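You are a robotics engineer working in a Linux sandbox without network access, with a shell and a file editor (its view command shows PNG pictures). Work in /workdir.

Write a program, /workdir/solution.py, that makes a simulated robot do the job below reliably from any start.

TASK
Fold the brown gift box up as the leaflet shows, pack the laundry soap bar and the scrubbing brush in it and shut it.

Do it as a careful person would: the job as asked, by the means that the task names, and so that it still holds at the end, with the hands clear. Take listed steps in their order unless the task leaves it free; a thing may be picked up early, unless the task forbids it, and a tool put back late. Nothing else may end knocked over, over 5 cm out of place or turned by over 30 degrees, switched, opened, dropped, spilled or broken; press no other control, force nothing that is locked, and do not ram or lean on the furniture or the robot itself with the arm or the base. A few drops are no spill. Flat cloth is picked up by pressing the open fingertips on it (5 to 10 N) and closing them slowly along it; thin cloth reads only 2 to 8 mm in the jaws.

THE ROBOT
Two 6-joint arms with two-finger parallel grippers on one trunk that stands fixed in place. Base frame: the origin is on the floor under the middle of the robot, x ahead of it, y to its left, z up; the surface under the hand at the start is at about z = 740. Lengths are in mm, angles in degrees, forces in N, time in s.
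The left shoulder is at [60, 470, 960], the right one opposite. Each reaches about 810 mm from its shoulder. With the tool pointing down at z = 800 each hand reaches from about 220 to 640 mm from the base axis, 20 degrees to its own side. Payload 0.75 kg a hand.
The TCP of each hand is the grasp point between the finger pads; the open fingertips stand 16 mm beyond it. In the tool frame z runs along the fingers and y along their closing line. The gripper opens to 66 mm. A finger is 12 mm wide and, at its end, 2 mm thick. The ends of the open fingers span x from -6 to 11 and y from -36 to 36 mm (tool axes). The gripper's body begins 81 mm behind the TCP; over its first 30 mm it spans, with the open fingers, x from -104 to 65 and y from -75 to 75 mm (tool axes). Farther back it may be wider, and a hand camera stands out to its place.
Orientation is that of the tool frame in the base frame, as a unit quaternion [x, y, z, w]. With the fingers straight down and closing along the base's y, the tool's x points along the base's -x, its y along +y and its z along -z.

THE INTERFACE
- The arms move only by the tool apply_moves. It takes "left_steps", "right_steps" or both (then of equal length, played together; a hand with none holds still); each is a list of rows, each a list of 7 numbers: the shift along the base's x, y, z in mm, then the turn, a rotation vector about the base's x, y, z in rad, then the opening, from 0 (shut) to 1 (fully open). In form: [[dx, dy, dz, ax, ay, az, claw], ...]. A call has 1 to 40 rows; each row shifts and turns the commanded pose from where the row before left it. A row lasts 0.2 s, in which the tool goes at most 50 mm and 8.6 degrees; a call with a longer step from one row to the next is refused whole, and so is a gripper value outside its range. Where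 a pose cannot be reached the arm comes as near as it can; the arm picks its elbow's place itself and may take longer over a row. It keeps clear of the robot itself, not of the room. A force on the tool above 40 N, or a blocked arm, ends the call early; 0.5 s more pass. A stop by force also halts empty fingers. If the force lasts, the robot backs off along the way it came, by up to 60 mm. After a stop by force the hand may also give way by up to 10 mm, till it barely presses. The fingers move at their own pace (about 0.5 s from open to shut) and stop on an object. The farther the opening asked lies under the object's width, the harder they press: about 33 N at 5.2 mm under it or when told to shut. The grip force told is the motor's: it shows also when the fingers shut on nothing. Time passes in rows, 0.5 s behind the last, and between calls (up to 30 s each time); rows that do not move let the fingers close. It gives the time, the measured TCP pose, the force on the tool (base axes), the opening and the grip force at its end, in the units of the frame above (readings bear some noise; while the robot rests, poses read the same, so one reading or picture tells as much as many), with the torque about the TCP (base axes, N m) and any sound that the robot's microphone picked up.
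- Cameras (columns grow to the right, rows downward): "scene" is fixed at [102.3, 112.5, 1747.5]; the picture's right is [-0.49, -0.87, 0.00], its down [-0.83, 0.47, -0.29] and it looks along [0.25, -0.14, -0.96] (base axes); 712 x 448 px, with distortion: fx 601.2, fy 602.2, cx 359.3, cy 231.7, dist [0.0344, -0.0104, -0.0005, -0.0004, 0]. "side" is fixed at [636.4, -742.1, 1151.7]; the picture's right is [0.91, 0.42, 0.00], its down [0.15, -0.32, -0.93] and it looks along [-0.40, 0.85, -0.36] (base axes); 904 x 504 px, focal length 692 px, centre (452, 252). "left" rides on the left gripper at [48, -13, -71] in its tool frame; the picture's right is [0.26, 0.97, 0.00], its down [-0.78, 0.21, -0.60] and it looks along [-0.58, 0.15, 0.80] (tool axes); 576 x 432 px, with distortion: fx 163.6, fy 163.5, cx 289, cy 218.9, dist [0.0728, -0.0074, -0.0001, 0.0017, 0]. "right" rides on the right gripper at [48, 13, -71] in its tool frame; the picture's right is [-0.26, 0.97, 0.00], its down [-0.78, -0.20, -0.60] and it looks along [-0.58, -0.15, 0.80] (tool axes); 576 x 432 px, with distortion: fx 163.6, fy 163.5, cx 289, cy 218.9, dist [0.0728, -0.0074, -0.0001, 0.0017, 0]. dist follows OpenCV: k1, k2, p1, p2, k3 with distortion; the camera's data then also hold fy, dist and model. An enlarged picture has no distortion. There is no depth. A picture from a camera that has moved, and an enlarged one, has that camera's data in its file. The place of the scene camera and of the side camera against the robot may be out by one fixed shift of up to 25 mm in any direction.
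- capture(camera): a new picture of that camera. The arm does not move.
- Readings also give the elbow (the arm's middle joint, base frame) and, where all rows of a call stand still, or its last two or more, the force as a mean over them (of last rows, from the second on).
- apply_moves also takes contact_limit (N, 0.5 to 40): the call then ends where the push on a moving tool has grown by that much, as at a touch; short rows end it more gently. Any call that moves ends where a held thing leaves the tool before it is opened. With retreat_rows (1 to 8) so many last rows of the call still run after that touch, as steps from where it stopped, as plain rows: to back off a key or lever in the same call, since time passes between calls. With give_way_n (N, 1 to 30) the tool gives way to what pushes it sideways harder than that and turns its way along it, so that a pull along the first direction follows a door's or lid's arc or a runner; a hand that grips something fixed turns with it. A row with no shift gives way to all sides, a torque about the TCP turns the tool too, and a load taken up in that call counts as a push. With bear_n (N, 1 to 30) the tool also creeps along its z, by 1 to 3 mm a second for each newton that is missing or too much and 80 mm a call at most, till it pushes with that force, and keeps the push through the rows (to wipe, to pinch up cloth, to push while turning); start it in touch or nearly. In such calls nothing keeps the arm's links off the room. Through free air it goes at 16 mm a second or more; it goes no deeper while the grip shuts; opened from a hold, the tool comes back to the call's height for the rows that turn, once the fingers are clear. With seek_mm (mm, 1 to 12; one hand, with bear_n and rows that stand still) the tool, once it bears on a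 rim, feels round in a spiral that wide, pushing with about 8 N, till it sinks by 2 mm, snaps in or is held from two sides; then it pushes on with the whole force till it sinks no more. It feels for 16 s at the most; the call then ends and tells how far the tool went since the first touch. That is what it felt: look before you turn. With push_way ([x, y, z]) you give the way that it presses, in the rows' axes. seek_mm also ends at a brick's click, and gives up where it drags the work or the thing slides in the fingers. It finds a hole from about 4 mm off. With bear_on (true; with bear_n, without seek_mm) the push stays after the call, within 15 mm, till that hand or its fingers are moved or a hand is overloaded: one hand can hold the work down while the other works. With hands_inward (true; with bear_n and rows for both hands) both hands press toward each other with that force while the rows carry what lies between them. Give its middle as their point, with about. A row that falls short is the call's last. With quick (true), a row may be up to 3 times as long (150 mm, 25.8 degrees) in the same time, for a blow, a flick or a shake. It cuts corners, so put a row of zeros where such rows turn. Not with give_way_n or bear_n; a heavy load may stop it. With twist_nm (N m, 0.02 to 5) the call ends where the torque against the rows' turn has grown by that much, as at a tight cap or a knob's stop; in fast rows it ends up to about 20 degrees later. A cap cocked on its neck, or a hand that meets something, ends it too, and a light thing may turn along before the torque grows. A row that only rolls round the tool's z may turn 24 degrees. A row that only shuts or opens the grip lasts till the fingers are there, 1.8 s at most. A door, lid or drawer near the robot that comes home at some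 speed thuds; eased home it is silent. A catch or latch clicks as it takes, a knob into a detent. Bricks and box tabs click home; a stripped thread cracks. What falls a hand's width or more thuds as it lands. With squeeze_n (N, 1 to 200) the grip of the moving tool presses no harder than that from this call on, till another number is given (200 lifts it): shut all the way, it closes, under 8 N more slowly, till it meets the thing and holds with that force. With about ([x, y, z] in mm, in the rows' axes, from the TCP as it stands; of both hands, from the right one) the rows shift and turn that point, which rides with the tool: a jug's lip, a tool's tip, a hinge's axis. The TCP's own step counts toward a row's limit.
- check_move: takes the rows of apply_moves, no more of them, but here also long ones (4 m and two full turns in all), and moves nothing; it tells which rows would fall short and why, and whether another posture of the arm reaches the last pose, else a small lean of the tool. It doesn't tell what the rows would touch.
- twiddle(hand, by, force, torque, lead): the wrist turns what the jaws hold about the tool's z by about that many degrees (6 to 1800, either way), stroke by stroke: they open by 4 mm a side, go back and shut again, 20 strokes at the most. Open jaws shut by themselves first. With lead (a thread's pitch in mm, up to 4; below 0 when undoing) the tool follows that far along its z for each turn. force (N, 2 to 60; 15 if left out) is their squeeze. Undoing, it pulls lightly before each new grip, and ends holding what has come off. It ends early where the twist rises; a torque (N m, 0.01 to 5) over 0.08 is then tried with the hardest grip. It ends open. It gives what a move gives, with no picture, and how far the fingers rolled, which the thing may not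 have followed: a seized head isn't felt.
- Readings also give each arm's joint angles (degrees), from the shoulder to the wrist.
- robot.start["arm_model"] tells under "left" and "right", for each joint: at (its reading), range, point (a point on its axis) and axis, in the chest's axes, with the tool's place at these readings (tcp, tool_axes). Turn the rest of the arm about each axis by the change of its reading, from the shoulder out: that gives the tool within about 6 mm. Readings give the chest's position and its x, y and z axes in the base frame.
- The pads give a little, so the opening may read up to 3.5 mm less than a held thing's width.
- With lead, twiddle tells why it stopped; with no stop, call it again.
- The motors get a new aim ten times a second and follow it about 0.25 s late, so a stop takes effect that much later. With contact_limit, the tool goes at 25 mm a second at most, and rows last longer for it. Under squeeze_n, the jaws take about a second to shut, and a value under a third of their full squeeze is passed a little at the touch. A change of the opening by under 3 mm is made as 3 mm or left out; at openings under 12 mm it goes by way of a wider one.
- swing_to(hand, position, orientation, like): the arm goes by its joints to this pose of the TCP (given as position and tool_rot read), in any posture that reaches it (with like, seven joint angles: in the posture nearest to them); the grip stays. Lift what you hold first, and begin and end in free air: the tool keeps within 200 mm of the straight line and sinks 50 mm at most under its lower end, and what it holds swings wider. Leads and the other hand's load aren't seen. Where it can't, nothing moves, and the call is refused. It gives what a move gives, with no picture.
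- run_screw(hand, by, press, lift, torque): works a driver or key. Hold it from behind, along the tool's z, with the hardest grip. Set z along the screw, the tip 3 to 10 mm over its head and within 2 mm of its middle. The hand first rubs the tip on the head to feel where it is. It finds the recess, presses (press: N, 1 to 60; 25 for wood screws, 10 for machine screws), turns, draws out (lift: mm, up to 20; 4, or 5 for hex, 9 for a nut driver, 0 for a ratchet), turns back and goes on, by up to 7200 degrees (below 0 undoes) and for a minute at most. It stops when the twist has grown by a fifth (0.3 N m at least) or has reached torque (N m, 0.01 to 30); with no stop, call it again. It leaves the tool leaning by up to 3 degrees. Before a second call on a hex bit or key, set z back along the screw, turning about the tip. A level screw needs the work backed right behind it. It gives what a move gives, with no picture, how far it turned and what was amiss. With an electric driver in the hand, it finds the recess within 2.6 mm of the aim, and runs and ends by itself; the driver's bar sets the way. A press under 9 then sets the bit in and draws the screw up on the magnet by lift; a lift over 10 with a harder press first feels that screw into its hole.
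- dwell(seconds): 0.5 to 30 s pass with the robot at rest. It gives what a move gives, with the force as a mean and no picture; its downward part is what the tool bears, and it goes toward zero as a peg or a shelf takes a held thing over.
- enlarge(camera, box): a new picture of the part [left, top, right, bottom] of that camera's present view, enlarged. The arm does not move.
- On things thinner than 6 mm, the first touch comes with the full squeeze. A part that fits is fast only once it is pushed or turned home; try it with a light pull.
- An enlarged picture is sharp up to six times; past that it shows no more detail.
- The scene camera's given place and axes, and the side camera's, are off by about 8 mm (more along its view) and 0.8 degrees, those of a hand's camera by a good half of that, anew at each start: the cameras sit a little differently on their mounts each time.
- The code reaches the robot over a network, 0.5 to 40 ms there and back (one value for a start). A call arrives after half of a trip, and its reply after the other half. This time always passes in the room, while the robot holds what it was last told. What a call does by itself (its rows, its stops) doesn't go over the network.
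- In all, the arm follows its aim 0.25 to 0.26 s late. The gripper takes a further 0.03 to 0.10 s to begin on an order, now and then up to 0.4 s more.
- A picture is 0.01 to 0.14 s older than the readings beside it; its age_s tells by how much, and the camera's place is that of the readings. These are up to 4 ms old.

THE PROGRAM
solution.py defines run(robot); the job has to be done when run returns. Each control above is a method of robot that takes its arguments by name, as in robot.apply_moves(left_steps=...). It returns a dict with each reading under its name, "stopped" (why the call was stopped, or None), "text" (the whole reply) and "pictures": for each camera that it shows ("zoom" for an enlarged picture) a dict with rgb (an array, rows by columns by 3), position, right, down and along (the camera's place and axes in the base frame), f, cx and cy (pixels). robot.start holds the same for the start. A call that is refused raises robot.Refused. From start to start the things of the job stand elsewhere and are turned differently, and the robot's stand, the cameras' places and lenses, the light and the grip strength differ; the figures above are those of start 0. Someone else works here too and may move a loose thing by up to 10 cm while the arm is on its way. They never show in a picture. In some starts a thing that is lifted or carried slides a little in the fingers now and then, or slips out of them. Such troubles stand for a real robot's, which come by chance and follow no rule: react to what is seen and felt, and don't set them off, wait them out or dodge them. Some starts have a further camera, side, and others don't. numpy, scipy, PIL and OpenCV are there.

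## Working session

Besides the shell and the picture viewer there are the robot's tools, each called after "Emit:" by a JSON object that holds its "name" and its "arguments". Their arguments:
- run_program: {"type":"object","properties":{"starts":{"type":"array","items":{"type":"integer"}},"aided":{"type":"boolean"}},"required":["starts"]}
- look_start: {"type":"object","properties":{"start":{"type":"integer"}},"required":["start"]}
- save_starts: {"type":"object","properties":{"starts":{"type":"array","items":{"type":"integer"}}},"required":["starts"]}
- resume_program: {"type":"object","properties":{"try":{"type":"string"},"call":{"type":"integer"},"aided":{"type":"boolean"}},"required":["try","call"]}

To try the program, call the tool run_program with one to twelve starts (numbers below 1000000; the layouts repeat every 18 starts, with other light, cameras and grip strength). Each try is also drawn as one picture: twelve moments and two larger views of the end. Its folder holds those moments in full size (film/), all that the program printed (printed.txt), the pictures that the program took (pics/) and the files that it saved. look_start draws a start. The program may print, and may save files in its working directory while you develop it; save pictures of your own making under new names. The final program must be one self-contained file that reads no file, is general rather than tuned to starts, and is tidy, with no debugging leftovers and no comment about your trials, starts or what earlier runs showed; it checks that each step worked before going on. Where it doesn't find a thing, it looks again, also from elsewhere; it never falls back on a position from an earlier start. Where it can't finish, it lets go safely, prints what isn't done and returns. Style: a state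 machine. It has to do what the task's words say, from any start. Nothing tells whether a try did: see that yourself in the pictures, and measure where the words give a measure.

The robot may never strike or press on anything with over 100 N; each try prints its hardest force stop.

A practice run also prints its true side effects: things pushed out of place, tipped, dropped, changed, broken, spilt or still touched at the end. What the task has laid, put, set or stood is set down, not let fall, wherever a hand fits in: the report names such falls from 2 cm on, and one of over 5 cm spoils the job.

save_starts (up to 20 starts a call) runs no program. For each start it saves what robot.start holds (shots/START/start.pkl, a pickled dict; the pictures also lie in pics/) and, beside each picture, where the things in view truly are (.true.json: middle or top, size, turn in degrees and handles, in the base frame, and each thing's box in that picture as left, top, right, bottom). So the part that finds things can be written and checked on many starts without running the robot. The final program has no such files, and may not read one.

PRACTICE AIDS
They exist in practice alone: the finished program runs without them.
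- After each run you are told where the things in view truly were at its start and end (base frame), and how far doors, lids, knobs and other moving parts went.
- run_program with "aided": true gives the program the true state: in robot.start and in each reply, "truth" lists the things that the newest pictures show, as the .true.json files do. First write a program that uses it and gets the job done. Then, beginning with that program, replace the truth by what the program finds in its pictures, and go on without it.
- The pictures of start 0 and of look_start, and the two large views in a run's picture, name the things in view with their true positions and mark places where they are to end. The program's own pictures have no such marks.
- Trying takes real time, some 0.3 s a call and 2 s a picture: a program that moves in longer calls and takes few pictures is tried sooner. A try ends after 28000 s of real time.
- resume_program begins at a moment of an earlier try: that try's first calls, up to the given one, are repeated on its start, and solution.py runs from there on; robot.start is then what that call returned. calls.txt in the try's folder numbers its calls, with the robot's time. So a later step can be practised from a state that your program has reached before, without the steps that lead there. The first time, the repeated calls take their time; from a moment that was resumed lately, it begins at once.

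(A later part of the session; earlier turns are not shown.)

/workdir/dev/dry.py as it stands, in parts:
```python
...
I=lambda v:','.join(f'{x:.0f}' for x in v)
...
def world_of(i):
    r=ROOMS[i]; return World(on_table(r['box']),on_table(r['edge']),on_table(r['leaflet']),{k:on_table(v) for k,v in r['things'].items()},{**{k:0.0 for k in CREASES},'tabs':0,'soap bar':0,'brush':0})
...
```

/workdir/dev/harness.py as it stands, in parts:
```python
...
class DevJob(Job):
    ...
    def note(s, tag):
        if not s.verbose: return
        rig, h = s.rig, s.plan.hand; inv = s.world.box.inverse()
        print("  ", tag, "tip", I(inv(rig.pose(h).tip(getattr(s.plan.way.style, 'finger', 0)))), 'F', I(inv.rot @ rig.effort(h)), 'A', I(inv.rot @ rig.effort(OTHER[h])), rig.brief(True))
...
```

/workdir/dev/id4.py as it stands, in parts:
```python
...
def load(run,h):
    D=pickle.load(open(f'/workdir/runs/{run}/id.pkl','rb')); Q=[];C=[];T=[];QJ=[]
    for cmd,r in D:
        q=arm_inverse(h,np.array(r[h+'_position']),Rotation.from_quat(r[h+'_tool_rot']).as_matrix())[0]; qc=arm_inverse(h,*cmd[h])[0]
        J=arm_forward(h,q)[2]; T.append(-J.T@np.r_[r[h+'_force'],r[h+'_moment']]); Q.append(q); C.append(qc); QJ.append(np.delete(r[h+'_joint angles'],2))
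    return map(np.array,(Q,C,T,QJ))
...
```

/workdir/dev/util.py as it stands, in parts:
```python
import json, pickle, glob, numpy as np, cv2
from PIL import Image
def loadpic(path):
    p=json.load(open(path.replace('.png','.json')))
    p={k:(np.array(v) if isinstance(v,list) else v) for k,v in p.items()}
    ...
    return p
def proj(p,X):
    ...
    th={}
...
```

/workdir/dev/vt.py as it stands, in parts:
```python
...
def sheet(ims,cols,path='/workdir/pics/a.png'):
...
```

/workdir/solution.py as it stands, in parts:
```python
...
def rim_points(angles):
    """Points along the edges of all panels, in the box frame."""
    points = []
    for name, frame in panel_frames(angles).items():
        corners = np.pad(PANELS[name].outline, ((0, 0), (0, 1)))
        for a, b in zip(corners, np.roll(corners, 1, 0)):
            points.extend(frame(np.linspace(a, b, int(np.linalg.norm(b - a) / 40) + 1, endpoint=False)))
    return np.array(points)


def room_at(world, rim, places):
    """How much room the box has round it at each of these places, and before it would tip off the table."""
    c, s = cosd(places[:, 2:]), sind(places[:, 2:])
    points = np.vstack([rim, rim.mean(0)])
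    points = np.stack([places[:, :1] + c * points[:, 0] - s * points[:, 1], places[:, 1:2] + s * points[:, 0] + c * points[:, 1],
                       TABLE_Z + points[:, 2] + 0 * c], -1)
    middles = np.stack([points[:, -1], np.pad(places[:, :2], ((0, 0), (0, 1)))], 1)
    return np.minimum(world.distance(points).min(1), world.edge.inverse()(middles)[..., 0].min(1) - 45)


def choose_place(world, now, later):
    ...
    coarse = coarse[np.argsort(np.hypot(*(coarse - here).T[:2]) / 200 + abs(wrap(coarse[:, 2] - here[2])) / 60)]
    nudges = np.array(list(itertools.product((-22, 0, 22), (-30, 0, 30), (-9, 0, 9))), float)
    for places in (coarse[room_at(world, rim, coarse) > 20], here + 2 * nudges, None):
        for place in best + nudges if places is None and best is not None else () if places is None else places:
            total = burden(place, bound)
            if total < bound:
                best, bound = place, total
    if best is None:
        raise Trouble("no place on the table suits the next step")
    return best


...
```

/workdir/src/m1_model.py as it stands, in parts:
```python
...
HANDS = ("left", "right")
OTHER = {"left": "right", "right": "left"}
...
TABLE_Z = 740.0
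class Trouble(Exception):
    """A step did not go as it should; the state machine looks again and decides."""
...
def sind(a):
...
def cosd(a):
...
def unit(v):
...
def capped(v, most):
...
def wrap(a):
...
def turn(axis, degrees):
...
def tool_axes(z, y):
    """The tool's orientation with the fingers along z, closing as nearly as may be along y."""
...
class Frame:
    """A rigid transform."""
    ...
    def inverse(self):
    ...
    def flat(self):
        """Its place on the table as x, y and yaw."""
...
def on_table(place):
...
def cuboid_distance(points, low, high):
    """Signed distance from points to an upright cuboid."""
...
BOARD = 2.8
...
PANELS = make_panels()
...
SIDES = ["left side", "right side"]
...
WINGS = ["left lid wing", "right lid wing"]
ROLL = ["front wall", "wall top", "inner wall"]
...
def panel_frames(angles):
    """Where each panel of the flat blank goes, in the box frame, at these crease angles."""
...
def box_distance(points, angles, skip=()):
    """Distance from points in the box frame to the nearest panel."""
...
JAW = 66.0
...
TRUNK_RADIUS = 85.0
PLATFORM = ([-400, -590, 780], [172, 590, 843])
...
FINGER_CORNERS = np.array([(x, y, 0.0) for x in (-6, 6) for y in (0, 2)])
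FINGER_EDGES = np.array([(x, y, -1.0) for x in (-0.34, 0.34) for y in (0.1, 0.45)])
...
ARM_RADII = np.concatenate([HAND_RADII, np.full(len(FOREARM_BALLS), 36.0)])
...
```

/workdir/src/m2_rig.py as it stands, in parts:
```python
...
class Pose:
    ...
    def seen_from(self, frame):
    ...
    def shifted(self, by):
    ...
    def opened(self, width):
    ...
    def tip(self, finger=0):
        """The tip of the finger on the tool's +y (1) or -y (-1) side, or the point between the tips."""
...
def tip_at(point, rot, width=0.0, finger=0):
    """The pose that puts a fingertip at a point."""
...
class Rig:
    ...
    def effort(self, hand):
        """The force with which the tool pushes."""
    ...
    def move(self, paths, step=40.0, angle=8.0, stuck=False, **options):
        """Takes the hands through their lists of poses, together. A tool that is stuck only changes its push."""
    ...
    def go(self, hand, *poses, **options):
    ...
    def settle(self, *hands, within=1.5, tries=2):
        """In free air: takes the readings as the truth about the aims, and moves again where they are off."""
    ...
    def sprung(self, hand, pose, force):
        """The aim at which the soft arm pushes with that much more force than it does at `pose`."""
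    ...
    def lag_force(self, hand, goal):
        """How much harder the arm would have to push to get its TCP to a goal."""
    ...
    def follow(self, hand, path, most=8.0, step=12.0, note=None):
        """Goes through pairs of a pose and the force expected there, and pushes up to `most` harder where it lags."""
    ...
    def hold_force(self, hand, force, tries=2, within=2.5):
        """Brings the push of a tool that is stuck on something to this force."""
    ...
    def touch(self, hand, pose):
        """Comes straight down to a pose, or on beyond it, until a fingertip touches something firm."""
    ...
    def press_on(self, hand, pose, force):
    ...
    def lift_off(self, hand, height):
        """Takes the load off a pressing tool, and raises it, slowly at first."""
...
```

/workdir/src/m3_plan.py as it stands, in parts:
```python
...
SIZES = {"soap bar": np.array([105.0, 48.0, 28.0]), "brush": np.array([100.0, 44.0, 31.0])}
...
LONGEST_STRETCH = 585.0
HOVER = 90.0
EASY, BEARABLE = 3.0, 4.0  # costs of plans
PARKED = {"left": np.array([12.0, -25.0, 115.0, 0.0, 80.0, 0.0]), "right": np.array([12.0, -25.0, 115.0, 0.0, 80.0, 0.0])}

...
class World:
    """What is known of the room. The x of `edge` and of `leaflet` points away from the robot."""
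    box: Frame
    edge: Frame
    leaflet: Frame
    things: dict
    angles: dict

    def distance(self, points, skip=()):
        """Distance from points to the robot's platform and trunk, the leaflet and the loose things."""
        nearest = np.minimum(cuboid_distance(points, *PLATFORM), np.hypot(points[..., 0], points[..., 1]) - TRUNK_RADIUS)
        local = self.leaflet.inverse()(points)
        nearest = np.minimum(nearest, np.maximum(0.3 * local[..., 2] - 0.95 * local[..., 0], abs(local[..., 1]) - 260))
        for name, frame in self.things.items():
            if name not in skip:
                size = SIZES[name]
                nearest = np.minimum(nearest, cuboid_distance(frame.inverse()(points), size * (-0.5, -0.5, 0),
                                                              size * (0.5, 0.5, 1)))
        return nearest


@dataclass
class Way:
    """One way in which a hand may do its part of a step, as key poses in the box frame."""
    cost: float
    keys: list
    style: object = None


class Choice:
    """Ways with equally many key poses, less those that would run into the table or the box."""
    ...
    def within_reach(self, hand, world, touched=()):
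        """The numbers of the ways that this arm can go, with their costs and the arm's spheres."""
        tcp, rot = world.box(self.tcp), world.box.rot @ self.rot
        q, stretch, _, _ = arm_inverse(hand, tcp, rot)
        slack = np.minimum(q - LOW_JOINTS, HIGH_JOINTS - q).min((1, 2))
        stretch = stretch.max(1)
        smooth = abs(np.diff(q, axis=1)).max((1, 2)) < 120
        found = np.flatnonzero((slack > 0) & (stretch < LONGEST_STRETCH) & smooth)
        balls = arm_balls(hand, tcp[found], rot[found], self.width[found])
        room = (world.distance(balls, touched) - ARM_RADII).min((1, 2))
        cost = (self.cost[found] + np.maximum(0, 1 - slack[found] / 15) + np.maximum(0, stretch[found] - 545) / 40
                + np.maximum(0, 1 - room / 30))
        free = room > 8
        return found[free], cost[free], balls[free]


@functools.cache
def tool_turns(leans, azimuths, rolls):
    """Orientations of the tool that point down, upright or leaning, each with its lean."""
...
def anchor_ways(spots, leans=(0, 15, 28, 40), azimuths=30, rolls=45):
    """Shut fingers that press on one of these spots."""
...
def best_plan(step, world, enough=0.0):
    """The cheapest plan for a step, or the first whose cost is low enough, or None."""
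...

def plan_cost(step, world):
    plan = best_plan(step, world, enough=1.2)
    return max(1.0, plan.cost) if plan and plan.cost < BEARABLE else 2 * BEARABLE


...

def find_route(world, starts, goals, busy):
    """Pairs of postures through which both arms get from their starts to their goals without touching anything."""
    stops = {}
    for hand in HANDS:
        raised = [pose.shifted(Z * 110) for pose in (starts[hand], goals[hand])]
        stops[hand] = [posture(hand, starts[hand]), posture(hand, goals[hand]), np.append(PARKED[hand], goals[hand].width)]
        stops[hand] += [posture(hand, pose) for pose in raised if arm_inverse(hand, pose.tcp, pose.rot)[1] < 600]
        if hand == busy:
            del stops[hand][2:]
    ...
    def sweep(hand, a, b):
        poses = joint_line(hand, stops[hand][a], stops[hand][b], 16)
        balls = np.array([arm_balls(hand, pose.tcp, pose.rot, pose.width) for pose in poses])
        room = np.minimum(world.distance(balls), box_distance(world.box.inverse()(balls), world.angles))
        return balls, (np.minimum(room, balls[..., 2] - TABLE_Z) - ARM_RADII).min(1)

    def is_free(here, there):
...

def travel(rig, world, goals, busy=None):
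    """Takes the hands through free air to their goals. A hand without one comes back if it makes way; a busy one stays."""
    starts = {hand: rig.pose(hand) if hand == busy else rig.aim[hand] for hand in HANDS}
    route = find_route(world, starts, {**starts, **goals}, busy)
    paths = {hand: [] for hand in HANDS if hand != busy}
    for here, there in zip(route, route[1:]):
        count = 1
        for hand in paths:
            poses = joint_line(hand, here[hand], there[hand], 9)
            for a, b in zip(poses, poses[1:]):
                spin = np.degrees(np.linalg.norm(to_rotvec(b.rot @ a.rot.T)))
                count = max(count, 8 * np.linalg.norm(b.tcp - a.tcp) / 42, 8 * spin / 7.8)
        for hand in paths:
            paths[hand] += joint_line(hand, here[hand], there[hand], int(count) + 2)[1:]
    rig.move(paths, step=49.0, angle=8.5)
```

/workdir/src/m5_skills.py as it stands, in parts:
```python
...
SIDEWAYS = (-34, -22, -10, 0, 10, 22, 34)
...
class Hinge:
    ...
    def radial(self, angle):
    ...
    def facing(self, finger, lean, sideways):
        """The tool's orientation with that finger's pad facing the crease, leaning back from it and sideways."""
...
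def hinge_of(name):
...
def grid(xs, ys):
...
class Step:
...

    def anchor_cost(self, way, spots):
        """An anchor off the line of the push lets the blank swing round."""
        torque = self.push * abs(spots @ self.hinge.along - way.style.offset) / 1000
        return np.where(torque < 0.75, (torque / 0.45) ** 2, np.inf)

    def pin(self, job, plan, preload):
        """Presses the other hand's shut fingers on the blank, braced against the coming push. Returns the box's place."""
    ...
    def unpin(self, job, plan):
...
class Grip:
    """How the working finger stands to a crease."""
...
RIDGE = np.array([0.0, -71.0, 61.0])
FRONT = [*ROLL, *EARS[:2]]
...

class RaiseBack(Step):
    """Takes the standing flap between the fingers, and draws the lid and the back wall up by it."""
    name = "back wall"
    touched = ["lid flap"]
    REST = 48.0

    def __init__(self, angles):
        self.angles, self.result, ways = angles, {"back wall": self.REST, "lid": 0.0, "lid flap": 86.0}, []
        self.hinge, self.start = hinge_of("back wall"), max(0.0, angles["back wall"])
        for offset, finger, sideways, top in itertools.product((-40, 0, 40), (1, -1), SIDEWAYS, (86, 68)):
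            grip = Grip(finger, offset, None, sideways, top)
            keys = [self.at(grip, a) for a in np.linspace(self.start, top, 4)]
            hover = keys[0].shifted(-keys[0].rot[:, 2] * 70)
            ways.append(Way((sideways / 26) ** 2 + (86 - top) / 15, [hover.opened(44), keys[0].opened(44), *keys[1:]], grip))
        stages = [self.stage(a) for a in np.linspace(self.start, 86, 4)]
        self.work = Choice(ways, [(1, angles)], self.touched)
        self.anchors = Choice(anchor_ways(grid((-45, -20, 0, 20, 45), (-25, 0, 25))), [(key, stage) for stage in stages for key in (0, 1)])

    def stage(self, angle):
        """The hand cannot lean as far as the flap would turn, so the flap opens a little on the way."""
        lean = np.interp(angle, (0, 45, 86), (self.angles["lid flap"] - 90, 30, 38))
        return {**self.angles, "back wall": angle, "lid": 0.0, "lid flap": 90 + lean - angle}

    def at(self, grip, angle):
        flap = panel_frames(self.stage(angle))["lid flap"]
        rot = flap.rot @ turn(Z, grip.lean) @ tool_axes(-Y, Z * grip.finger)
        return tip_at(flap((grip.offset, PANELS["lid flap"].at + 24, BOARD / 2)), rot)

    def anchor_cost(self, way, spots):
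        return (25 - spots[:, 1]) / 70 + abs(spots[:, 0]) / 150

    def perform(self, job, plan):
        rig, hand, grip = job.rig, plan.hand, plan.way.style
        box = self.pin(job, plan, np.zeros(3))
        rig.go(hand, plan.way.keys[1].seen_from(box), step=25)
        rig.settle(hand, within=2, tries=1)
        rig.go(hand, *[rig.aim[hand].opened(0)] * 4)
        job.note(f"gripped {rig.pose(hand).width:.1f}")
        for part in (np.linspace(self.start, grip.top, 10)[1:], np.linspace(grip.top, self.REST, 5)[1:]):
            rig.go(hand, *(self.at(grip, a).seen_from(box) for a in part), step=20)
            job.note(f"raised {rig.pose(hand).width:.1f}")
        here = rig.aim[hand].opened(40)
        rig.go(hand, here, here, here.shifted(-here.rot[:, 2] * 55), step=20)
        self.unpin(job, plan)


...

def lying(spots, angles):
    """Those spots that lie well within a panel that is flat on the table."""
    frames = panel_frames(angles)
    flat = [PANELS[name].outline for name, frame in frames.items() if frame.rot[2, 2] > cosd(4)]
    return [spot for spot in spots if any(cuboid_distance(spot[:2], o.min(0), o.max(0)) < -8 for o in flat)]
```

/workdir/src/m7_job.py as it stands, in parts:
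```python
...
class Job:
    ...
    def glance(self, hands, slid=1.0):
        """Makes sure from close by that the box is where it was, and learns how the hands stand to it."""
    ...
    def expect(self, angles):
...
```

```bash
cd /workdir; cat dev/feas.py dev/vt.py | cut -c1-220; cat > dev/pickreach.py <<'EOF'
from dry import *
def rots():
    out=[]
    for along in range(-50,51,10):
        for across in (-20,-10,0,10,20):
            for f in (1,-1):
                out.append((along,across,turn(X,across)@turn(Y,along)@tool_axes(-Z,Y*f)))
    return out
R=rots()
for i in range(18):
    w=world_of(i); s=f'{i:2d}'
    for n,fr in w.things.items():
        ch=Choice([Way((a/30)**2+(c/10)**2,[tip_at(Z*100,r,66),tip_at(Z*14,r,66)],(a,c)) for a,c,r in R],[])
        s+=f' | {n[:4]} {I(fr.flat())}'
        for h in HANDS:
            num,cost,_=ch.within_reach(h,replace(w,box=fr),[n])
            s+=f' {h[0]}:'+(f'{cost.min():.1f}{ch.ways[num[cost.argmin()]].style}' if len(num) else '-')
    print(s)
EOF
cd dev; timeout 200 python3 pickreach.py; ls ../runs | tail -3; ls ../shots/15/pics
```

```text
import sys,time; sys.path.insert(0,'/workdir')
from solution import *
def show(step,angles,xs=(380,430,480),ys=(-60,30,120),yaws=(-60,-30,0,20,40,60,90)):
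    t=time.time(); print(type(step).__name__,step.name,len(step.work.ways),step.anchors and len(step.anchors.ways))
    for x in xs:
        line=''
        for y in ys:
            for a in yaws:
                w=World(on_table([x,y,a]),on_table([150,0,0]),on_table([900,0,0]),{},angles)
                p=best_plan(step,w); line+=f'{p.cost:4.1f}{p.hand[0]}' if p else '  -  '
            line+='|'
        print(x,line)
    print(f'{time.time()-t:.1f}s')
if __name__=='__main__':
    A={k:0.0 for k in CREASES}
    A.update({'left side':12,'right side':12})
    show(fold_side('left side',A),A); A.update({'left side':85,'left front ear':-33,'left back ear':-33})
    show(fold_side('right side',A),A); A.update({'right side':85,'right front ear':-33,'right back ear':-33})
    for e in EARS:
        show(TuckEar(e,A),A); A={**A,e:87}
    show(Nick('inner wall',A,(-15,0,15)),A); A={**A,'inner wall':12}
    show(RaiseFront(A),A); A={**A,'front wall':45}
    show(RollOver(A),A)
# offline helpers for vision work
import sys,glob,pickle,json,time; sys.path.insert(0,'/workdir/dev')
from util import loadpic,start,truth
from PIL import Image
exec(''.join(open(f).read() for f in sorted(glob.glob('/workdir/src/m*.py'))))
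np.set_printoptions(precision=1,suppress=True,linewidth=200)
def overlay(pic,view,box,angles,zoom=1.5,mask=False):
    im=cv2.resize(pic['rgb'],None,fx=zoom,fy=zoom,interpolation=cv2.INTER_CUBIC).copy()
    if mask:
        m=cv2.resize(view.maps[...,2],None,fx=zoom,fy=zoom)<0.5; im[m]=im[m]//2+np.uint8([40,0,90])
    c=OUTLINE.contours(view,*OUTLINE.posed(box,angles))
    a,b=(view.project(c.middle+s*c.span) for s in (-.3,.3))
    for p,q,bare in zip(a,b,c.bare):
        if min(p.min(),q.min())>-999: cv2.line(im,tuple(np.int32(((p+.5)*zoom-.5)*16)),tuple(np.int32(((q+.5)*zoom-.5)*16)),(255,0,0) if bare else (0,0,255),1,cv2.LINE_AA,4)
    return im
def sheet(ims,cols,path='/workdir/pics/a.png'):
    h=max(i.shape[0] for i in ims); w=max(i.shape[1] for i in ims); M=np.zeros((h*((len(ims)+cols-1)//cols),w*cols,3),np.uint8)
    for k,i in enumerate(ims): M[k//cols*h:k//cols*h+i.shape[0],k%cols*w:k%cols*w+i.shape[1]]=i
    Image.fromarray(M).save(path)
def pose_of(r,h): return Pose(np.array(r[h+'_position']),Rotation.from_quat(r[h+'_tool_rot']).as_matrix(),float(np.clip(r[h+'_width'],0,66)))
def make_view(sight,c,p,r,things=()):
    v=View(c,p,pose_of(r,c) if c in HANDS else None); v.camera=sight.camera(v)
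    T={h:sight.calibration(h).true_pose(pose_of(r,h)) for h in HANDS}
    v.mask(np.vstack([arm_balls(h,p.tcp,p.rot,p.width) for h,p in T.items()]),np.tile(ARM_RADII,2),[(Frame(np.eye(3),np.zeros(3)),*map(np.array,PLATFORM)),*things])
    return v
def run_pics(run):
    "(number, camera, picture, readings) of a run that was not resumed"
    d=glob.glob('/workdir/runs/'+run)[0]; log=pickle.load(open(d+'/log.pkl','rb')); out=[]
    rs=[r for _,r in log if 'left_position' in r]
    for f in sorted(glob.glob(d+'/pics/*.png')):
        n,c=f.split('/')[-1][:-4].split('_'); p=loadpic(f)
        if c in HANDS:
            def dist(r): t=pose_of(r,c); return np.linalg.norm(t.tcp+t.rot@(48,13*MIRROR[c],-71)-p['position'])
            out.append((int(n),c,p,min(rs,key=dist)))
    return out
 0 | soap 299,-271,88 l:- r:0.0(0, 0) | brus 428,-247,-18 l:- r:0.0(0, 0)
 1 | soap 486,-139,98 l:- r:0.0(0, 0) | brus 595,-107,-58 l:- r:5.7(0, 20)
 2 | soap 592,-75,164 l:- r:3.7(30, -10) | brus 432,-23,-107 l:1.8(-20, 10) r:0.4(20, 0)
 3 | soap 600,-265,159 l:- r:0.4(20, 0) | brus 469,-245,-35 l:- r:0.0(0, 0)
 4 | soap 438,-277,-160 l:- r:0.0(0, 0) | brus 594,-252,152 l:- r:0.4(20, 0)
 5 | soap 328,-262,-50 l:- r:0.0(0, 0) | brus 510,-340,28 l:- r:0.0(0, 0)
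 6 | soap 292,-232,177 l:- r:0.0(0, 0) | brus 474,-276,-43 l:- r:0.0(0, 0)
 7 | soap 411,-309,-38 l:- r:0.0(0, 0) | brus 617,-281,-100 l:- r:1.1(10, 10)
 8 | soap 309,-364,-177 l:- r:0.1(-10, 0) | brus 487,-254,-123 l:- r:0.0(0, 0)
 9 | soap 567,-108,-90 l:- r:2.0(20, 10) | brus 696,-182,119 l:- r:-
10 | soap 268,-358,-53 l:- r:0.3(10, 0) | brus 529,-373,176 l:- r:0.0(0, 0)
11 | soap 389,-311,79 l:- r:0.0(0, 0) | brus 521,-266,75 l:- r:0.0(0, 0)
12 | soap 421,-251,-123 l:- r:0.0(0, 0) | brus 598,-252,65 l:- r:0.4(-20, 0)
13 | soap 520,-171,-135 l:- r:0.1(10, 0) | brus 571,114,113 l:1.1(30, 0) r:-
14 | soap 611,-104,79 l:- r:3.1(-30, -10) | brus 538,77,39 l:2.7(-10, -10) r:4.4(-50, 0)
15 | soap 357,-330,12 l:- r:0.0(0, 0) | brus 336,-225,8 l:- r:0.0(0, 0)
16 | soap 393,-266,144 l:- r:0.0(0, 0) | brus 552,-363,79 l:- r:0.0(0, 0)
17 | soap 448,-23,-142 l:4.7(0, 20) r:0.4(20, 0) | brus 604,-97,-167 l:- r:1.9(30, 0)
054_start15
055_start15
056_start15
000_left.json
000_left.png
000_left.true.json
000_right.json
000_right.png
000_right.true.json
000_scene.json
000_scene.png
000_scene.true.json
000_side.json
000_side.png
000_side.true.json
```

```bash
cd /workdir; cat > dev/v15.py <<'EOF'
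from vt import *
ims=[]
for i in (15,3,9,17,0,33):
    for c in ('side','scene'):
        f=f'/workdir/shots/{i}/pics/000_{c}'
        try: T=json.load(open(f+'.true.json')); im=np.array(Image.open(f+'.png').convert('RGB'))
        except Exception as e: continue
        T=T if isinstance(T,list) else T.get('things',T)
        for t in T:
            if t['name'] in('scrubbing brush','laundry soap bar'):
                l,tp,r,b=t['box']; cx,cy=(l+r)//2,(tp+b)//2
                im2=cv2.getRectSubPix(im,(100,70),(float(cx),float(cy))); ims.append(cv2.resize(im2,None,fx=2.3,fy=2.3,interpolation=cv2.INTER_CUBIC))
                if i==15 and c=='scene': print(t)
sheet(ims[:24],6)
EOF
cd dev; timeout 100 python3 v15.py
```

```text
{'name': 'laundry soap bar', 'centre': [357.0, -330.0, 754.0], 'size': [105.0, 48.0, 28.0], 'yaw': 12.0, 'tilt': 0, 'foot_top_z': [740.0, 768.0], 'box': [450, 279, 475, 321]}
{'name': 'scrubbing brush', 'centre': [336.0, -225.0, 755.0], 'size': [100.0, 44.0, 31.0], 'yaw': 8.0, 'tilt': 0, 'foot_top_z': [740.0, 771.0], 'box': [413, 260, 445, 303]}
```

View /workdir/pics/a.png

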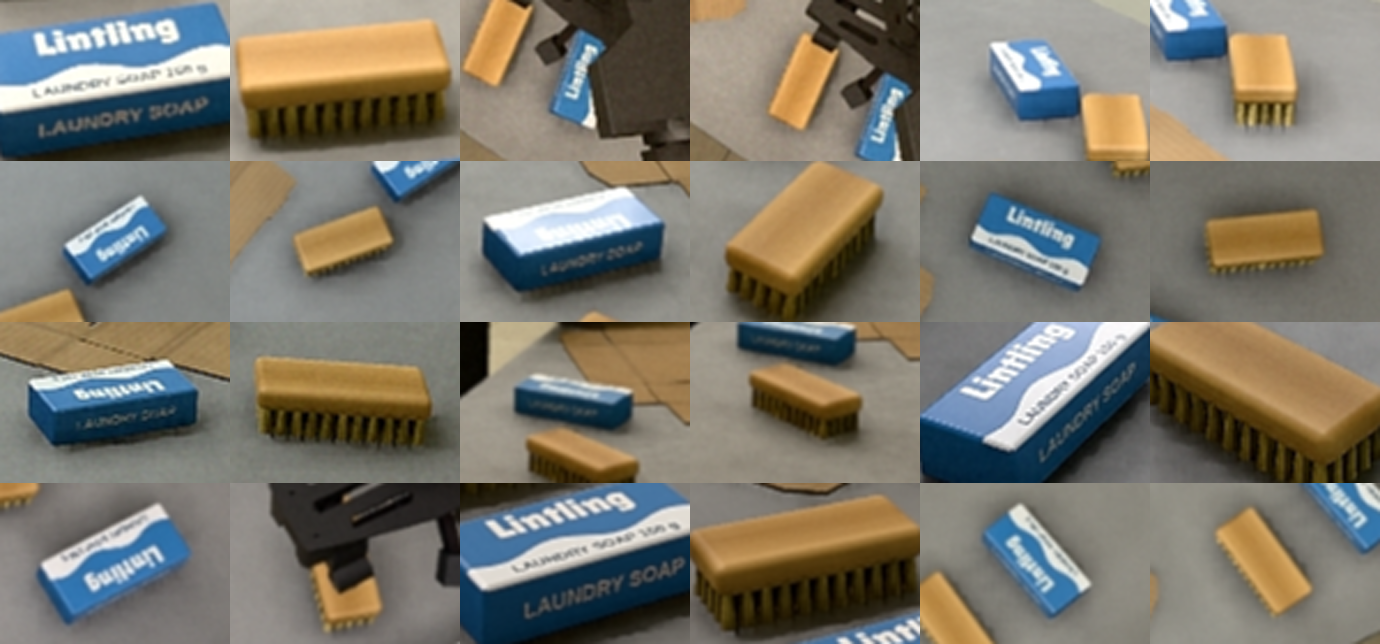

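```bash
cd /workdir; cp -r src src_bak_056; python3 - <<'EOF'
import re
p='src/m5_skills.py'; s=open(p).read()
a=s.index('class RaiseBack(Step):'); b=s.index('def lying(spots, angles):')
new='''class RaiseBack(Step):
    """Takes a standing wing between the fingers, and draws the lid and the back wall up by it."""
    name = "back wall"
    touched = WINGS
    result = {"back wall": 32.0, "lid": 0.0}
    TOP, RELEASE = 88.0, 46.0

    def __init__(self, angles):
        self.angles, self.start, ways = angles, max(0.0, angles["back wall"]), []
        turns = np.linspace(self.start, self.TOP, 4)
        for side, finger, inward, first, last in itertools.product((-1, 1), (1, -1), (0, 8, 16), (-30, -10, 10, 30), (28, 35, 42)):
            grip = Grip(finger, side, turn(Y, -side * inward) @ tool_axes(-Z, X * finger), first, last)
            keys = [self.at(grip, a, 34) for a in turns]
            cost = ((inward - 6) / 14) ** 2 + (first + 30) / 120 + (42 - last) / 20
            ways.append(Way(cost, [keys[0].shifted(Z * 65), *keys], grip))
        stages = [self.stage(a) for a in turns]
        self.work = Choice(ways, enumerate(stages, 1), self.touched)
        spots = grid((-55, -30, 0, 30, 55), (-38, -12, 14))
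        self.anchors = Choice(anchor_ways(spots, (0, 12, 22, 32)), [(key, stages[-1]) for key in (0, 1)])

    def stage(self, angle):
        """The lid's crease gives a little, so that the hand never pulls the boards straight."""
        return {**self.angles, "back wall": angle, "lid": self.angles["lid"] + 8 * (angle - self.start) / (self.TOP - self.start)}

    def at(self, grip, angle, width):
        """The hand leans less than the wing turns; the wing pivots between the fingertips."""
        wing = panel_frames(self.stage(angle))[WINGS[grip.offset > 0]]
        rot = turn(X, np.interp(angle, (0, self.TOP), (grip.lean, grip.top))) @ grip.rot
        return tip_at(wing((grip.offset * 121, 208, BOARD / 2 + 2)), rot, width)

    def anchor_cost(self, way, spots):
        return (14 - spots[:, 1]) / 80

    def perform(self, job, plan):
        rig, hand, grip = job.rig, plan.hand, plan.way.style
        box = self.pin(job, plan, np.zeros(3))
        rig.go(hand, self.at(grip, self.start, 34).seen_from(box), step=25)
        rig.settle(hand, within=2, tries=1)
        rig.go(hand, *[rig.aim[hand].opened(0)] * 4)
        job.note(f"gripped {rig.pose(hand).width:.1f}")
        for part in (np.linspace(self.start, self.TOP, 10)[1:], np.linspace(self.TOP, self.RELEASE, 5)[1:]):
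            rig.go(hand, *(self.at(grip, a, 0).seen_from(box) for a in part), step=20)
            job.note(f"raised {rig.pose(hand).width:.1f}")
        here = rig.aim[hand].opened(30)
        rig.go(hand, here, here, here.shifted(box.rot @ (0, -35, 45)), step=20)
        self.unpin(job, plan)


SHUT_CORNERS = np.vstack([FINGER_CORNERS, FINGER_CORNERS * (1, -1, 1)])
SHUT_EDGES = np.vstack([FINGER_EDGES, FINGER_EDGES * (1, -1, 1)])


def slant(rot, toward):
    """By how much the flank of the shut fingers that faces `toward` leans back from the upright."""
    edges = SHUT_EDGES @ rot.T
    return np.degrees(np.arctan2(-edges @ toward, edges[:, 2])).min()


def corner_at(point, rot, toward):
    """The pose in which that corner of the shut fingertips which lies farthest `toward` is at a point."""
    corners = SHUT_CORNERS @ rot.T
    reach = corners @ toward
    return tip_at(point - corners[reach > reach.max() - 0.7].mean(0), rot)


class ShutLid(Step):
    """One hand pushes the lid over. The other holds the front wall down, and then turns the flap in as it enters."""
    name = "lid"
    touched = ["lid", "lid flap"]
    result = {"back wall": 90.0, "lid": 90.0, "lid flap": 91.0}
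    DEPTH = 26.0
    UNPINNED = 141.0
    # The lid's direction, and the y and z of the fingertip that turns the flap in.
    ENTRY = [(154, -92, 92), (154, -56, 90), (160, -58, 83), (165, -61, 76), (165, -90, 82)]

    def __init__(self, angles):
        self.angles, self.hinge, ways = angles, hinge_of("back wall"), []
        self.start = angles["back wall"] + angles["lid"]
        turns = np.linspace(self.start, 180, 5)[1:]
        for offset, (lean, rot) in itertools.product((-50, 0, 50), tool_turns((0, 15, 26, 34, 42), 30, 30)):
            if slant(rot, -Y) > max(33 - self.start, -20):
                grip = Grip(0, offset, rot, slant(rot, -Y))
                outside = self.at(grip, self.start).shifted(Y * 22)
                keys = [outside.shifted(Z * 60), outside, *(self.at(grip, a) for a in turns)]
                ways.append(Way((lean / 45) ** 2 + abs(offset) / 150 + max(0, 45 - self.start - grip.lean) / 15, keys, grip))
        self.work = Choice(ways, [(1, angles), *enumerate(map(self.stage, turns), 2)], self.touched)
        holds = []
        for x, (lean, rot) in itertools.product((-52, -26, 0, 26, 52), tool_turns((28, 36, 44), 30, 30)):
            if slant(rot, Y) > 7:
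                pose = corner_at(RIDGE + (x, -2, 0), rot, -Z)
                holds.append(Way((lean / 45) ** 2, [pose.shifted(Z * 25 - rot[:, 2] * 50), pose], RIDGE + X * x))
        self.anchors = Choice(holds, [(key, self.stage(self.UNPINNED)) for key in (0, 1)], [*FRONT, "lid flap"])

    def stage(self, direction):
        """The creases when the lid points this way. The back wall comes upright before the lid bends much further."""
        upright = 100 + 1.6 * max(0, self.angles["lid"])
        back = np.interp(direction, (self.start, max(upright, self.start + 1)), (self.angles["back wall"], 90))
        return {**self.angles, "back wall": back, "lid": direction - back}

    def at(self, grip, direction):
        """At first the lid's edge rests on the flank of the fingers; then their tips bear on its face."""
        slope = max(90 - grip.lean, direction)
        edge = panel_frames(self.stage(direction))["lid"]((grip.offset, PANELS["lid flap"].at + BOARD / 2, 0))
        return corner_at(edge - self.hinge.radial(slope) * self.DEPTH, grip.rot, self.hinge.radial(slope + 90))

    def anchor_cost(self, way, spots):
        return abs(spots[:, 0]) / 150

    def perform(self, job, plan):
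        rig, hand, other, grip = job.rig, plan.hand, OTHER[plan.hand], plan.way.style

        def guide(y, z):
            return corner_at(np.array([plan.anchor.style[0], y, z]), plan.anchor.keys[1].rot, Y).seen_from(job.world.box)

        def pushing(direction):
            force = self.hinge.radial(direction + 90) * 2
            return rig.sprung(hand, self.at(grip, direction).seen_from(job.world.box), job.world.box.rot @ force)

        rig.press_on(other, plan.anchor.keys[1].seen_from(job.world.box), -18 * Z)
        box = job.glance([hand], slid=3.0)
        rig.go(hand, plan.way.keys[1].seen_from(box), step=25)
        rig.settle(hand, within=3, tries=1)
        for part in np.array_split(np.linspace(self.start, self.UNPINNED, 15), 3):
            rig.go(hand, *map(pushing, part), step=20)
            job.note("over")
        here = rig.pose(other).opened(0)
        rig.go(other, here, here.shifted(Z * 8), guide(*self.ENTRY[0][1:]), step=12)
        job.expect({name: self.stage(self.UNPINNED)[name] for name in ("back wall", "lid")})
        rig.settle(other, within=2, tries=1)
        box = job.glance([other], slid=3.0)
        for direction, y, z in self.ENTRY:
            rig.move({hand: [pushing(direction)], other: [guide(y, z)]}, step=10)
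            job.note("entry")
        rig.go(other, plan.anchor.keys[0].seen_from(box), step=25)
        rig.follow(hand, [(self.at(grip, a).seen_from(box), -Z * 4) for a in (172, 177, 180, 180)], most=6, note=job.note)
        if rig.pose(hand).tcp[2] - self.at(grip, 180).seen_from(box).tcp[2] > 11:
            raise Trouble("the lid does not go down")
        for press in (14, 22, 27):
            rig.hold_force(hand, -Z * press, tries=1)
            job.note("press")
        rig.lift_off(hand, HOVER - 20)


'''
s=s[:a]+new+s[b:]
s=s.replace('''    def anchor_cost(self, way, spots):
        """An anchor off''','''    def approach(self, plan, world):
        """The poses from which the hands begin."""
        goals = {plan.hand: plan.way.keys[0].seen_from(world.box)}
        if plan.anchor:
            goals[OTHER[plan.hand]] = plan.anchor.keys[0].seen_from(world.box)
        return goals

    def look(self, job, plan):
        job.glance([OTHER[plan.hand] if plan.anchor else plan.hand])

    def anchor_cost(self, way, spots):
        """An anchor off''')
open(p,'w').write(s)

p='src/m3_plan.py'; s=open(p).read()
s=s.replace('''    def distance(self, points, skip=()):
        """Distance from points to the robot's platform and trunk, the leaflet and the loose things."""
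        nearest = np.minimum(cuboid_distance(points, *PLATFORM), np.hypot(points[..., 0], points[..., 1]) - TRUNK_RADIUS)
''','''    def distance(self, points, skip=(), berth=BODY_BERTH):
        """Distance from points to the robot's platform and trunk (less a berth), the leaflet and the loose things."""
        nearest = np.minimum(cuboid_distance(points, *PLATFORM), np.hypot(points[..., 0], points[..., 1]) - TRUNK_RADIUS) - berth
''')
s=s.replace("HOVER = 90.0\n","HOVER = 90.0\nBODY_BERTH = 33.0  # the arms refuse to come nearer to the robot's body\n")
s=s.replace('''    things: dict
    angles: dict
''','''    things: dict
    angles: dict
    failed: tuple = ()  # hands and poses from which a step went wrong
''')
s=s.replace('''                + np.maximum(0, 1 - room / 30))
        free = room > 8''','''                + np.maximum(0, 1 - room / 30))
        for who, pose in world.failed:
            alike = (np.linalg.norm(tcp[found, 0] - pose.tcp, axis=1) < 12) & (abs(rot[found, 0] - pose.rot).max((1, 2)) < 0.12)
            cost += 0.7 * alike * (who == hand)
        free = room > 8''')
s=s.replace('''def plan_cost(step, world):
    plan = best_plan(step, world, enough=1.2)
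    return max(1.0, plan.cost) if plan and plan.cost < BEARABLE else 2 * BEARABLE
''','''def plan_cost(step, world):
    plan = best_plan(step, world, enough=TRIFLING)
    return max(TRIFLING, plan.cost) if plan and plan.cost < BEARABLE else 2 * BEARABLE
''')
s=s.replace("EASY, BEARABLE = 3.0, 4.0","TRIFLING, EASY, BEARABLE = 1.2, 3.0, 4.0")
s=s.replace("def find_route(world, starts, goals, busy):","def find_route(world, starts, goals, busy, laden):")
s=s.replace('''        room = np.minimum(world.distance(balls), box_distance(world.box.inverse()(balls), world.angles))
        return balls, (np.minimum(room, balls[..., 2] - TABLE_Z) - ARM_RADII).min(1)
''','''        room = (world.room(balls) - ARM_RADII).min(1)
        if hand == laden:
            load = np.array([pose.tip() + np.outer((-32, 0, 32), pose.rot[:, 0]) for pose in poses])
            room = np.minimum(room, world.room(load).min(1) - 28)
        return balls, room
''')
s=s.replace('''        return nearest


@dataclass
class Way:''','''        return nearest

    def room(self, points):
        """Distance from points to anything but the arms."""
        to_box = box_distance(self.box.inverse()(points), self.angles)
        return np.minimum(np.minimum(self.distance(points), to_box), points[..., 2] - TABLE_Z)


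@dataclass
class Way:''')
s=s.replace("def travel(rig, world, goals, busy=None):","def travel(rig, world, goals, busy=None, laden=None):")
s=s.replace("route = find_route(world, starts, {**starts, **goals}, busy)","route = find_route(world, starts, {**starts, **goals}, busy, laden)")
s=s.replace("    rig.move(paths, step=49.0, angle=8.5)","    rig.move(paths, step=25.0 if laden else 49.0, angle=8.5)")
open(p,'w').write(s)
EOF
cat > src/m6_slide.py <<'EOF'


# ---------------------------------------------------------------- moving the box and the things

class Carry(Step):
    """Moves the box over the table by one of its standing walls."""
    name = "box"
    touched = [*SIDES, *ROLL]
    OPENING = 36.0
    LIFT = 6.0

    def __init__(self, world, places):
        angles, ways = world.angles, []
        self.places = places
        motions = [world.box.inverse() @ on_table(place) for place in places[3::3]]
        walls = [side for side in SIDES if angles[side] > 65] + ["front wall"] * bool(angles["tabs"])
        for wall, offset, finger, lean, sideways in itertools.product(walls, (-38, 0, 38), (1, -1), (-10, 0, 10), SIDEWAYS):
            hinge = hinge_of(wall)
            point = hinge.point(angles[wall], 36, offset) + Y * 3.4 * (wall == "front wall")
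            hold = tip_at(point, hinge.facing(finger, lean, sideways), self.OPENING)
            keys = [hold, *(hold.seen_from(motion) for motion in motions)]
            cost = (sideways / 30) ** 2 + (lean / 12) ** 2 + abs(offset) / 150
            ways.append(Way(cost, [keys[0].shifted(Z * 65), *keys, keys[-1].shifted(Z * 65)]))
        self.work = Choice(ways, [(1, angles)], self.touched)

    def perform(self, job, plan):
        rig, hand, hold = job.rig, plan.hand, plan.way.keys[1]
        rig.go(hand, hold.seen_from(job.world.box), step=25)
        rig.settle(hand, within=2, tries=1)
        rig.go(hand, *[rig.aim[hand].opened(0)] * 4)
        path = [hold.seen_from(on_table(place)).opened(0).shifted(Z * self.LIFT) for place in self.places]
        job.expect_box(self.places[-1], doubt=25)
        rig.go(hand, *path, step=14, angle=4)
        rig.go(hand, path[-1].shifted(-Z * (self.LIFT - 2)))
        job.note("carried")
        here = rig.aim[hand].opened(self.OPENING)
        rig.go(hand, here, here, here.shifted(Z * 65), step=22)


class Drag(Step):
    """Slides the flat blank or a loose thing straight over the table, under one pressing fingertip."""
    PRESS = 14.0

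    def __init__(self, name, world, spots, shift):
        self.name, self.touched, self.shift = name, [name], shift
        along = shift @ world.box.rot
        ways = [Way(way.cost, [*way.keys, *(key.shifted(along) for key in way.keys[::-1])], way.style)
                for way in anchor_ways(spots, (0, 15, 28, 38, 45))]
        self.work = Choice(ways, [(1, world.angles)])

    def surcharge(self, hand, way, world):
        """The finger needs the table under it."""
        ends = world.edge.inverse()(world.box(way.style) + np.outer((0, 1), self.shift))
        return 0.0 if ends[:, 0].min() > 30 else np.inf

    def perform(self, job, plan):
        rig, hand, extra = job.rig, plan.hand, -self.PRESS * Z
        rig.press_on(hand, plan.way.keys[1].seen_from(job.world.box), extra)
        start, drag = rig.pose(hand).opened(0), unit(self.shift) * self.PRESS / 2
        if self.name == "box":
            job.expect_box(job.world.box.flat() + self.shift, doubt=15)
        else:
            job.world.things[self.name] = Frame(np.eye(3), self.shift) @ job.world.things[self.name]
        for share in np.linspace(0, 1, int(np.linalg.norm(self.shift) / 22) + 2)[1:]:
            pose = start.shifted(self.shift * share)
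            rig.go(hand, rig.sprung(hand, pose, extra + drag), step=8)
            level = pose.shifted(Z * (rig.pose(hand).tcp - pose.tcp)[2])
            sideways = capped((extra + 0.4 * rig.lag_force(hand, level)) * (1, 1, 0), 6)
            extra = sideways + Z * (extra[2] - 0.5 * (self.PRESS + rig.effort(hand)[2]))
            job.note("drag")
        rig.lift_off(hand, HOVER - 20)


def line_of_places(start, goal, count):
    return start + np.outer(np.linspace(0, 1, count), [*(goal - start)[:2], wrap(goal[2] - start[2])])


def plan_move(world, goal):
    """A step that takes the box to the goal, or as far toward it as one hand can, with its plan; or None."""
    here, standing = world.box.flat(), max(world.angles[side] for side in SIDES) > 65
    for share in (1, 0.7, 0.45, 0.25):
        places = line_of_places(here, line_of_places(here, goal, 21)[int(20 * share)], 13)
        if standing:
            step = Carry(world, places)
        else:
            spots = lying(grid((-50, 0, 50), (-105, -40, 0, 40, 105, 205)), world.angles)
            step = Drag("box", world, spots, (places[-1] - here) * (1, 1, 0))
        plan = best_plan(step, world, TRIFLING)
        if plan and plan.cost < BEARABLE + 2:
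            return step, plan
    return None


def rim_points(angles):
    """Points along the edges of all panels, in the box frame."""
    points = []
    for name, frame in panel_frames(angles).items():
        corners = np.pad(PANELS[name].outline, ((0, 0), (0, 1)))
        for a, b in zip(corners, np.roll(corners, 1, 0)):
            points.extend(frame(np.linspace(a, b, int(np.linalg.norm(b - a) / 40) + 1, endpoint=False)))
    return np.array(points)


def room_at(world, rim, places):
    """How much room the box has round it at each of these places, and before it would tip off the table."""
    c, s = cosd(places[:, 2:]), sind(places[:, 2:])
    points = np.vstack([rim, rim.mean(0)])
    points = np.stack([places[:, :1] + c * points[:, 0] - s * points[:, 1], places[:, 1:2] + s * points[:, 0] + c * points[:, 1],
                       TABLE_Z + points[:, 2] + 0 * c], -1)
    middles = np.stack([points[:, -1], np.pad(places[:, :2], ((0, 0), (0, 1)))], 1)
    return np.minimum(world.distance(points, berth=0).min(1), world.edge.inverse()(middles)[..., 0].min(1) - 45)


def choose_place(world, now, later):
    """The place to move the box to, so that one of the steps `now` and as many as may be of `later` can be done."""
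    here, rim = world.box.flat(), rim_points(world.angles)
    least = min(12.0, room_at(world, rim, here[None])[0] - 1)
    turnable = max(world.angles[side] for side in SIDES) > 65

    def distance(places):
        return np.hypot(*(places - here).T[:2]) / 200 + abs(wrap(places[..., 2] - here[2])) / 60

    def burden(place, bound):
        there, total = replace(world, box=on_table(place)), distance(place)
        if total > bound or room_at(world, rim, line_of_places(here, place, 16)).min() < least:
            return np.inf
        if not any(plan_cost(step, there) < EASY for step in now):
            return np.inf
        for step, weight in later:
            total += weight * (plan_cost(step, there) - TRIFLING)
            if total > bound:
                return np.inf
        return total if plan_move(world, place) else np.inf

    def best_of(places, best, bound):
        places = places[room_at(world, rim, places) > 20]
        for place in places[np.argsort(distance(places))]:
            if (total := burden(place, bound)) < bound:
                best, bound = place, total
        return best, bound

    if turnable:
        coarse = itertools.product(range(300, 620, 45), range(-300, 301, 60), range(0, 360, 18))
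    else:
        coarse = itertools.product(range(260, 640, 20), range(-320, 321, 30), here[2:])
    nudges = np.array(list(itertools.product((-22, 0, 22), (-30, 0, 30), (-9, 0, 9) if turnable else (0,))), float)
    best, bound = best_of(np.vstack([list(coarse), here + 2 * nudges]), None, np.inf)
    if best is None:
        raise Trouble("no place on the table suits the next step")
    return best_of(best + nudges, best, bound)[0]


SLOTS = {"soap bar": np.array([35.0, 5.0, BOARD]), "brush": np.array([-35.0, 5.0, BOARD])}


@functools.cache
def grasps():
    """Ways to take a thing across its width, in its own frame. Two in a row differ by half a turn."""
    ways = []
    for along, across, half in itertools.product(range(-42, 43, 7), (-12, -6, 0, 6, 12), (0, 180)):
        hold = tip_at(Z * 13, turn(Z, half) @ turn(X, across) @ turn(Y, along) @ tool_axes(-Z, Y), JAW)
        ways.append(Way((along / 35) ** 2 + (across / 12) ** 2, [hold.shifted(Z * 95), hold], len(ways) // 2))
    return Choice(ways, [])


def grasp_costs(name, hand, world, mind_box=True):
    """For each kind of grasp of a loose thing that this arm can reach, its cost and its way."""
    numbers, costs, balls = grasps().within_reach(hand, replace(world, box=world.things[name]), [name])
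    if mind_box:
        costs = np.where((box_distance(world.box.inverse()(balls), world.angles) - ARM_RADII).min((1, 2)) > 3, costs, np.inf)
    return {grasps().ways[numbers[i]].style: (costs[i], grasps().ways[numbers[i]]) for i in np.argsort(-costs)}


class Pack(Step):
    """Picks a loose thing up across its width, and sets it down in the box."""
    SQUEEZE = 14.0

    def __init__(self, name, angles):
        self.name, self.touched, self.result = name, [name], {name: 1}
        slot = Frame(turn(Z, 90), SLOTS[name])
        ways = [Way(0.0, [key.seen_from(slot).opened(SIZES[name][1] + 6) for key in way.keys], way.style) for way in grasps().ways]
        self.work = Choice(ways, [(1, angles)], SIDES)
        self.known = {}

    def grasp(self, hand, way, world):
        key = hand, *world.box.flat()
        if key not in self.known:
            self.known[key] = grasp_costs(self.name, hand, world) if self.name in world.things else {}
        return self.known[key].get(way.style, (np.inf, None))

    def surcharge(self, hand, way, world):
        return self.grasp(hand, way, world)[0]

    def approach(self, plan, world):
        self.pick = self.grasp(plan.hand, plan.way, world)[1]
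        return {plan.hand: self.pick.keys[0].seen_from(world.things[self.name])}

    def look(self, job, plan):
        job.spot(self.name, plan.hand)

    def check_hold(self, job, hand):
        if abs(job.rig.pose(hand).width - SIZES[self.name][1] + 1) > 7:
            raise Trouble(f"the {self.name} is not between the fingers")

    def perform(self, job, plan):
        rig, hand = job.rig, plan.hand
        above, hold = (key.seen_from(job.world.things[self.name]) for key in self.pick.keys)
        rig.go(hand, above, hold.shifted(Z * 32), step=25)
        rig.settle(hand, within=2, tries=1)
        rig.go(hand, hold, step=12)
        if rig.pose(hand).tcp[2] - hold.tcp[2] > 7:
            raise Trouble(f"a finger has landed on the {self.name}")
        rig.go(hand, hold.opened(0), squeeze_n=self.SQUEEZE)
        job.note(f"gripped {rig.pose(hand).width:.1f}")
        self.check_hold(job, hand)
        del job.world.things[self.name]
        rig.go(hand, above.opened(0), step=20)
        self.check_hold(job, hand)
        travel(rig, job.world, {hand: plan.way.keys[0].seen_from(job.world.box).opened(0)}, laden=hand)
        box = job.glance([hand])
        self.check_hold(job, hand)
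        rig.touch(hand, plan.way.keys[1].seen_from(box).opened(0))
        job.note(f"down {rig.pose(hand).width:.1f}")
        self.check_hold(job, hand)
        here = rig.pose(hand)
        here = here.opened(here.width + 8)
        rig.go(hand, here, here, squeeze_n=200)
        job.expect(self.result)
        rig.go(hand, here.shifted(Z * 95), step=22)
EOF
```

```text
(no output)
```

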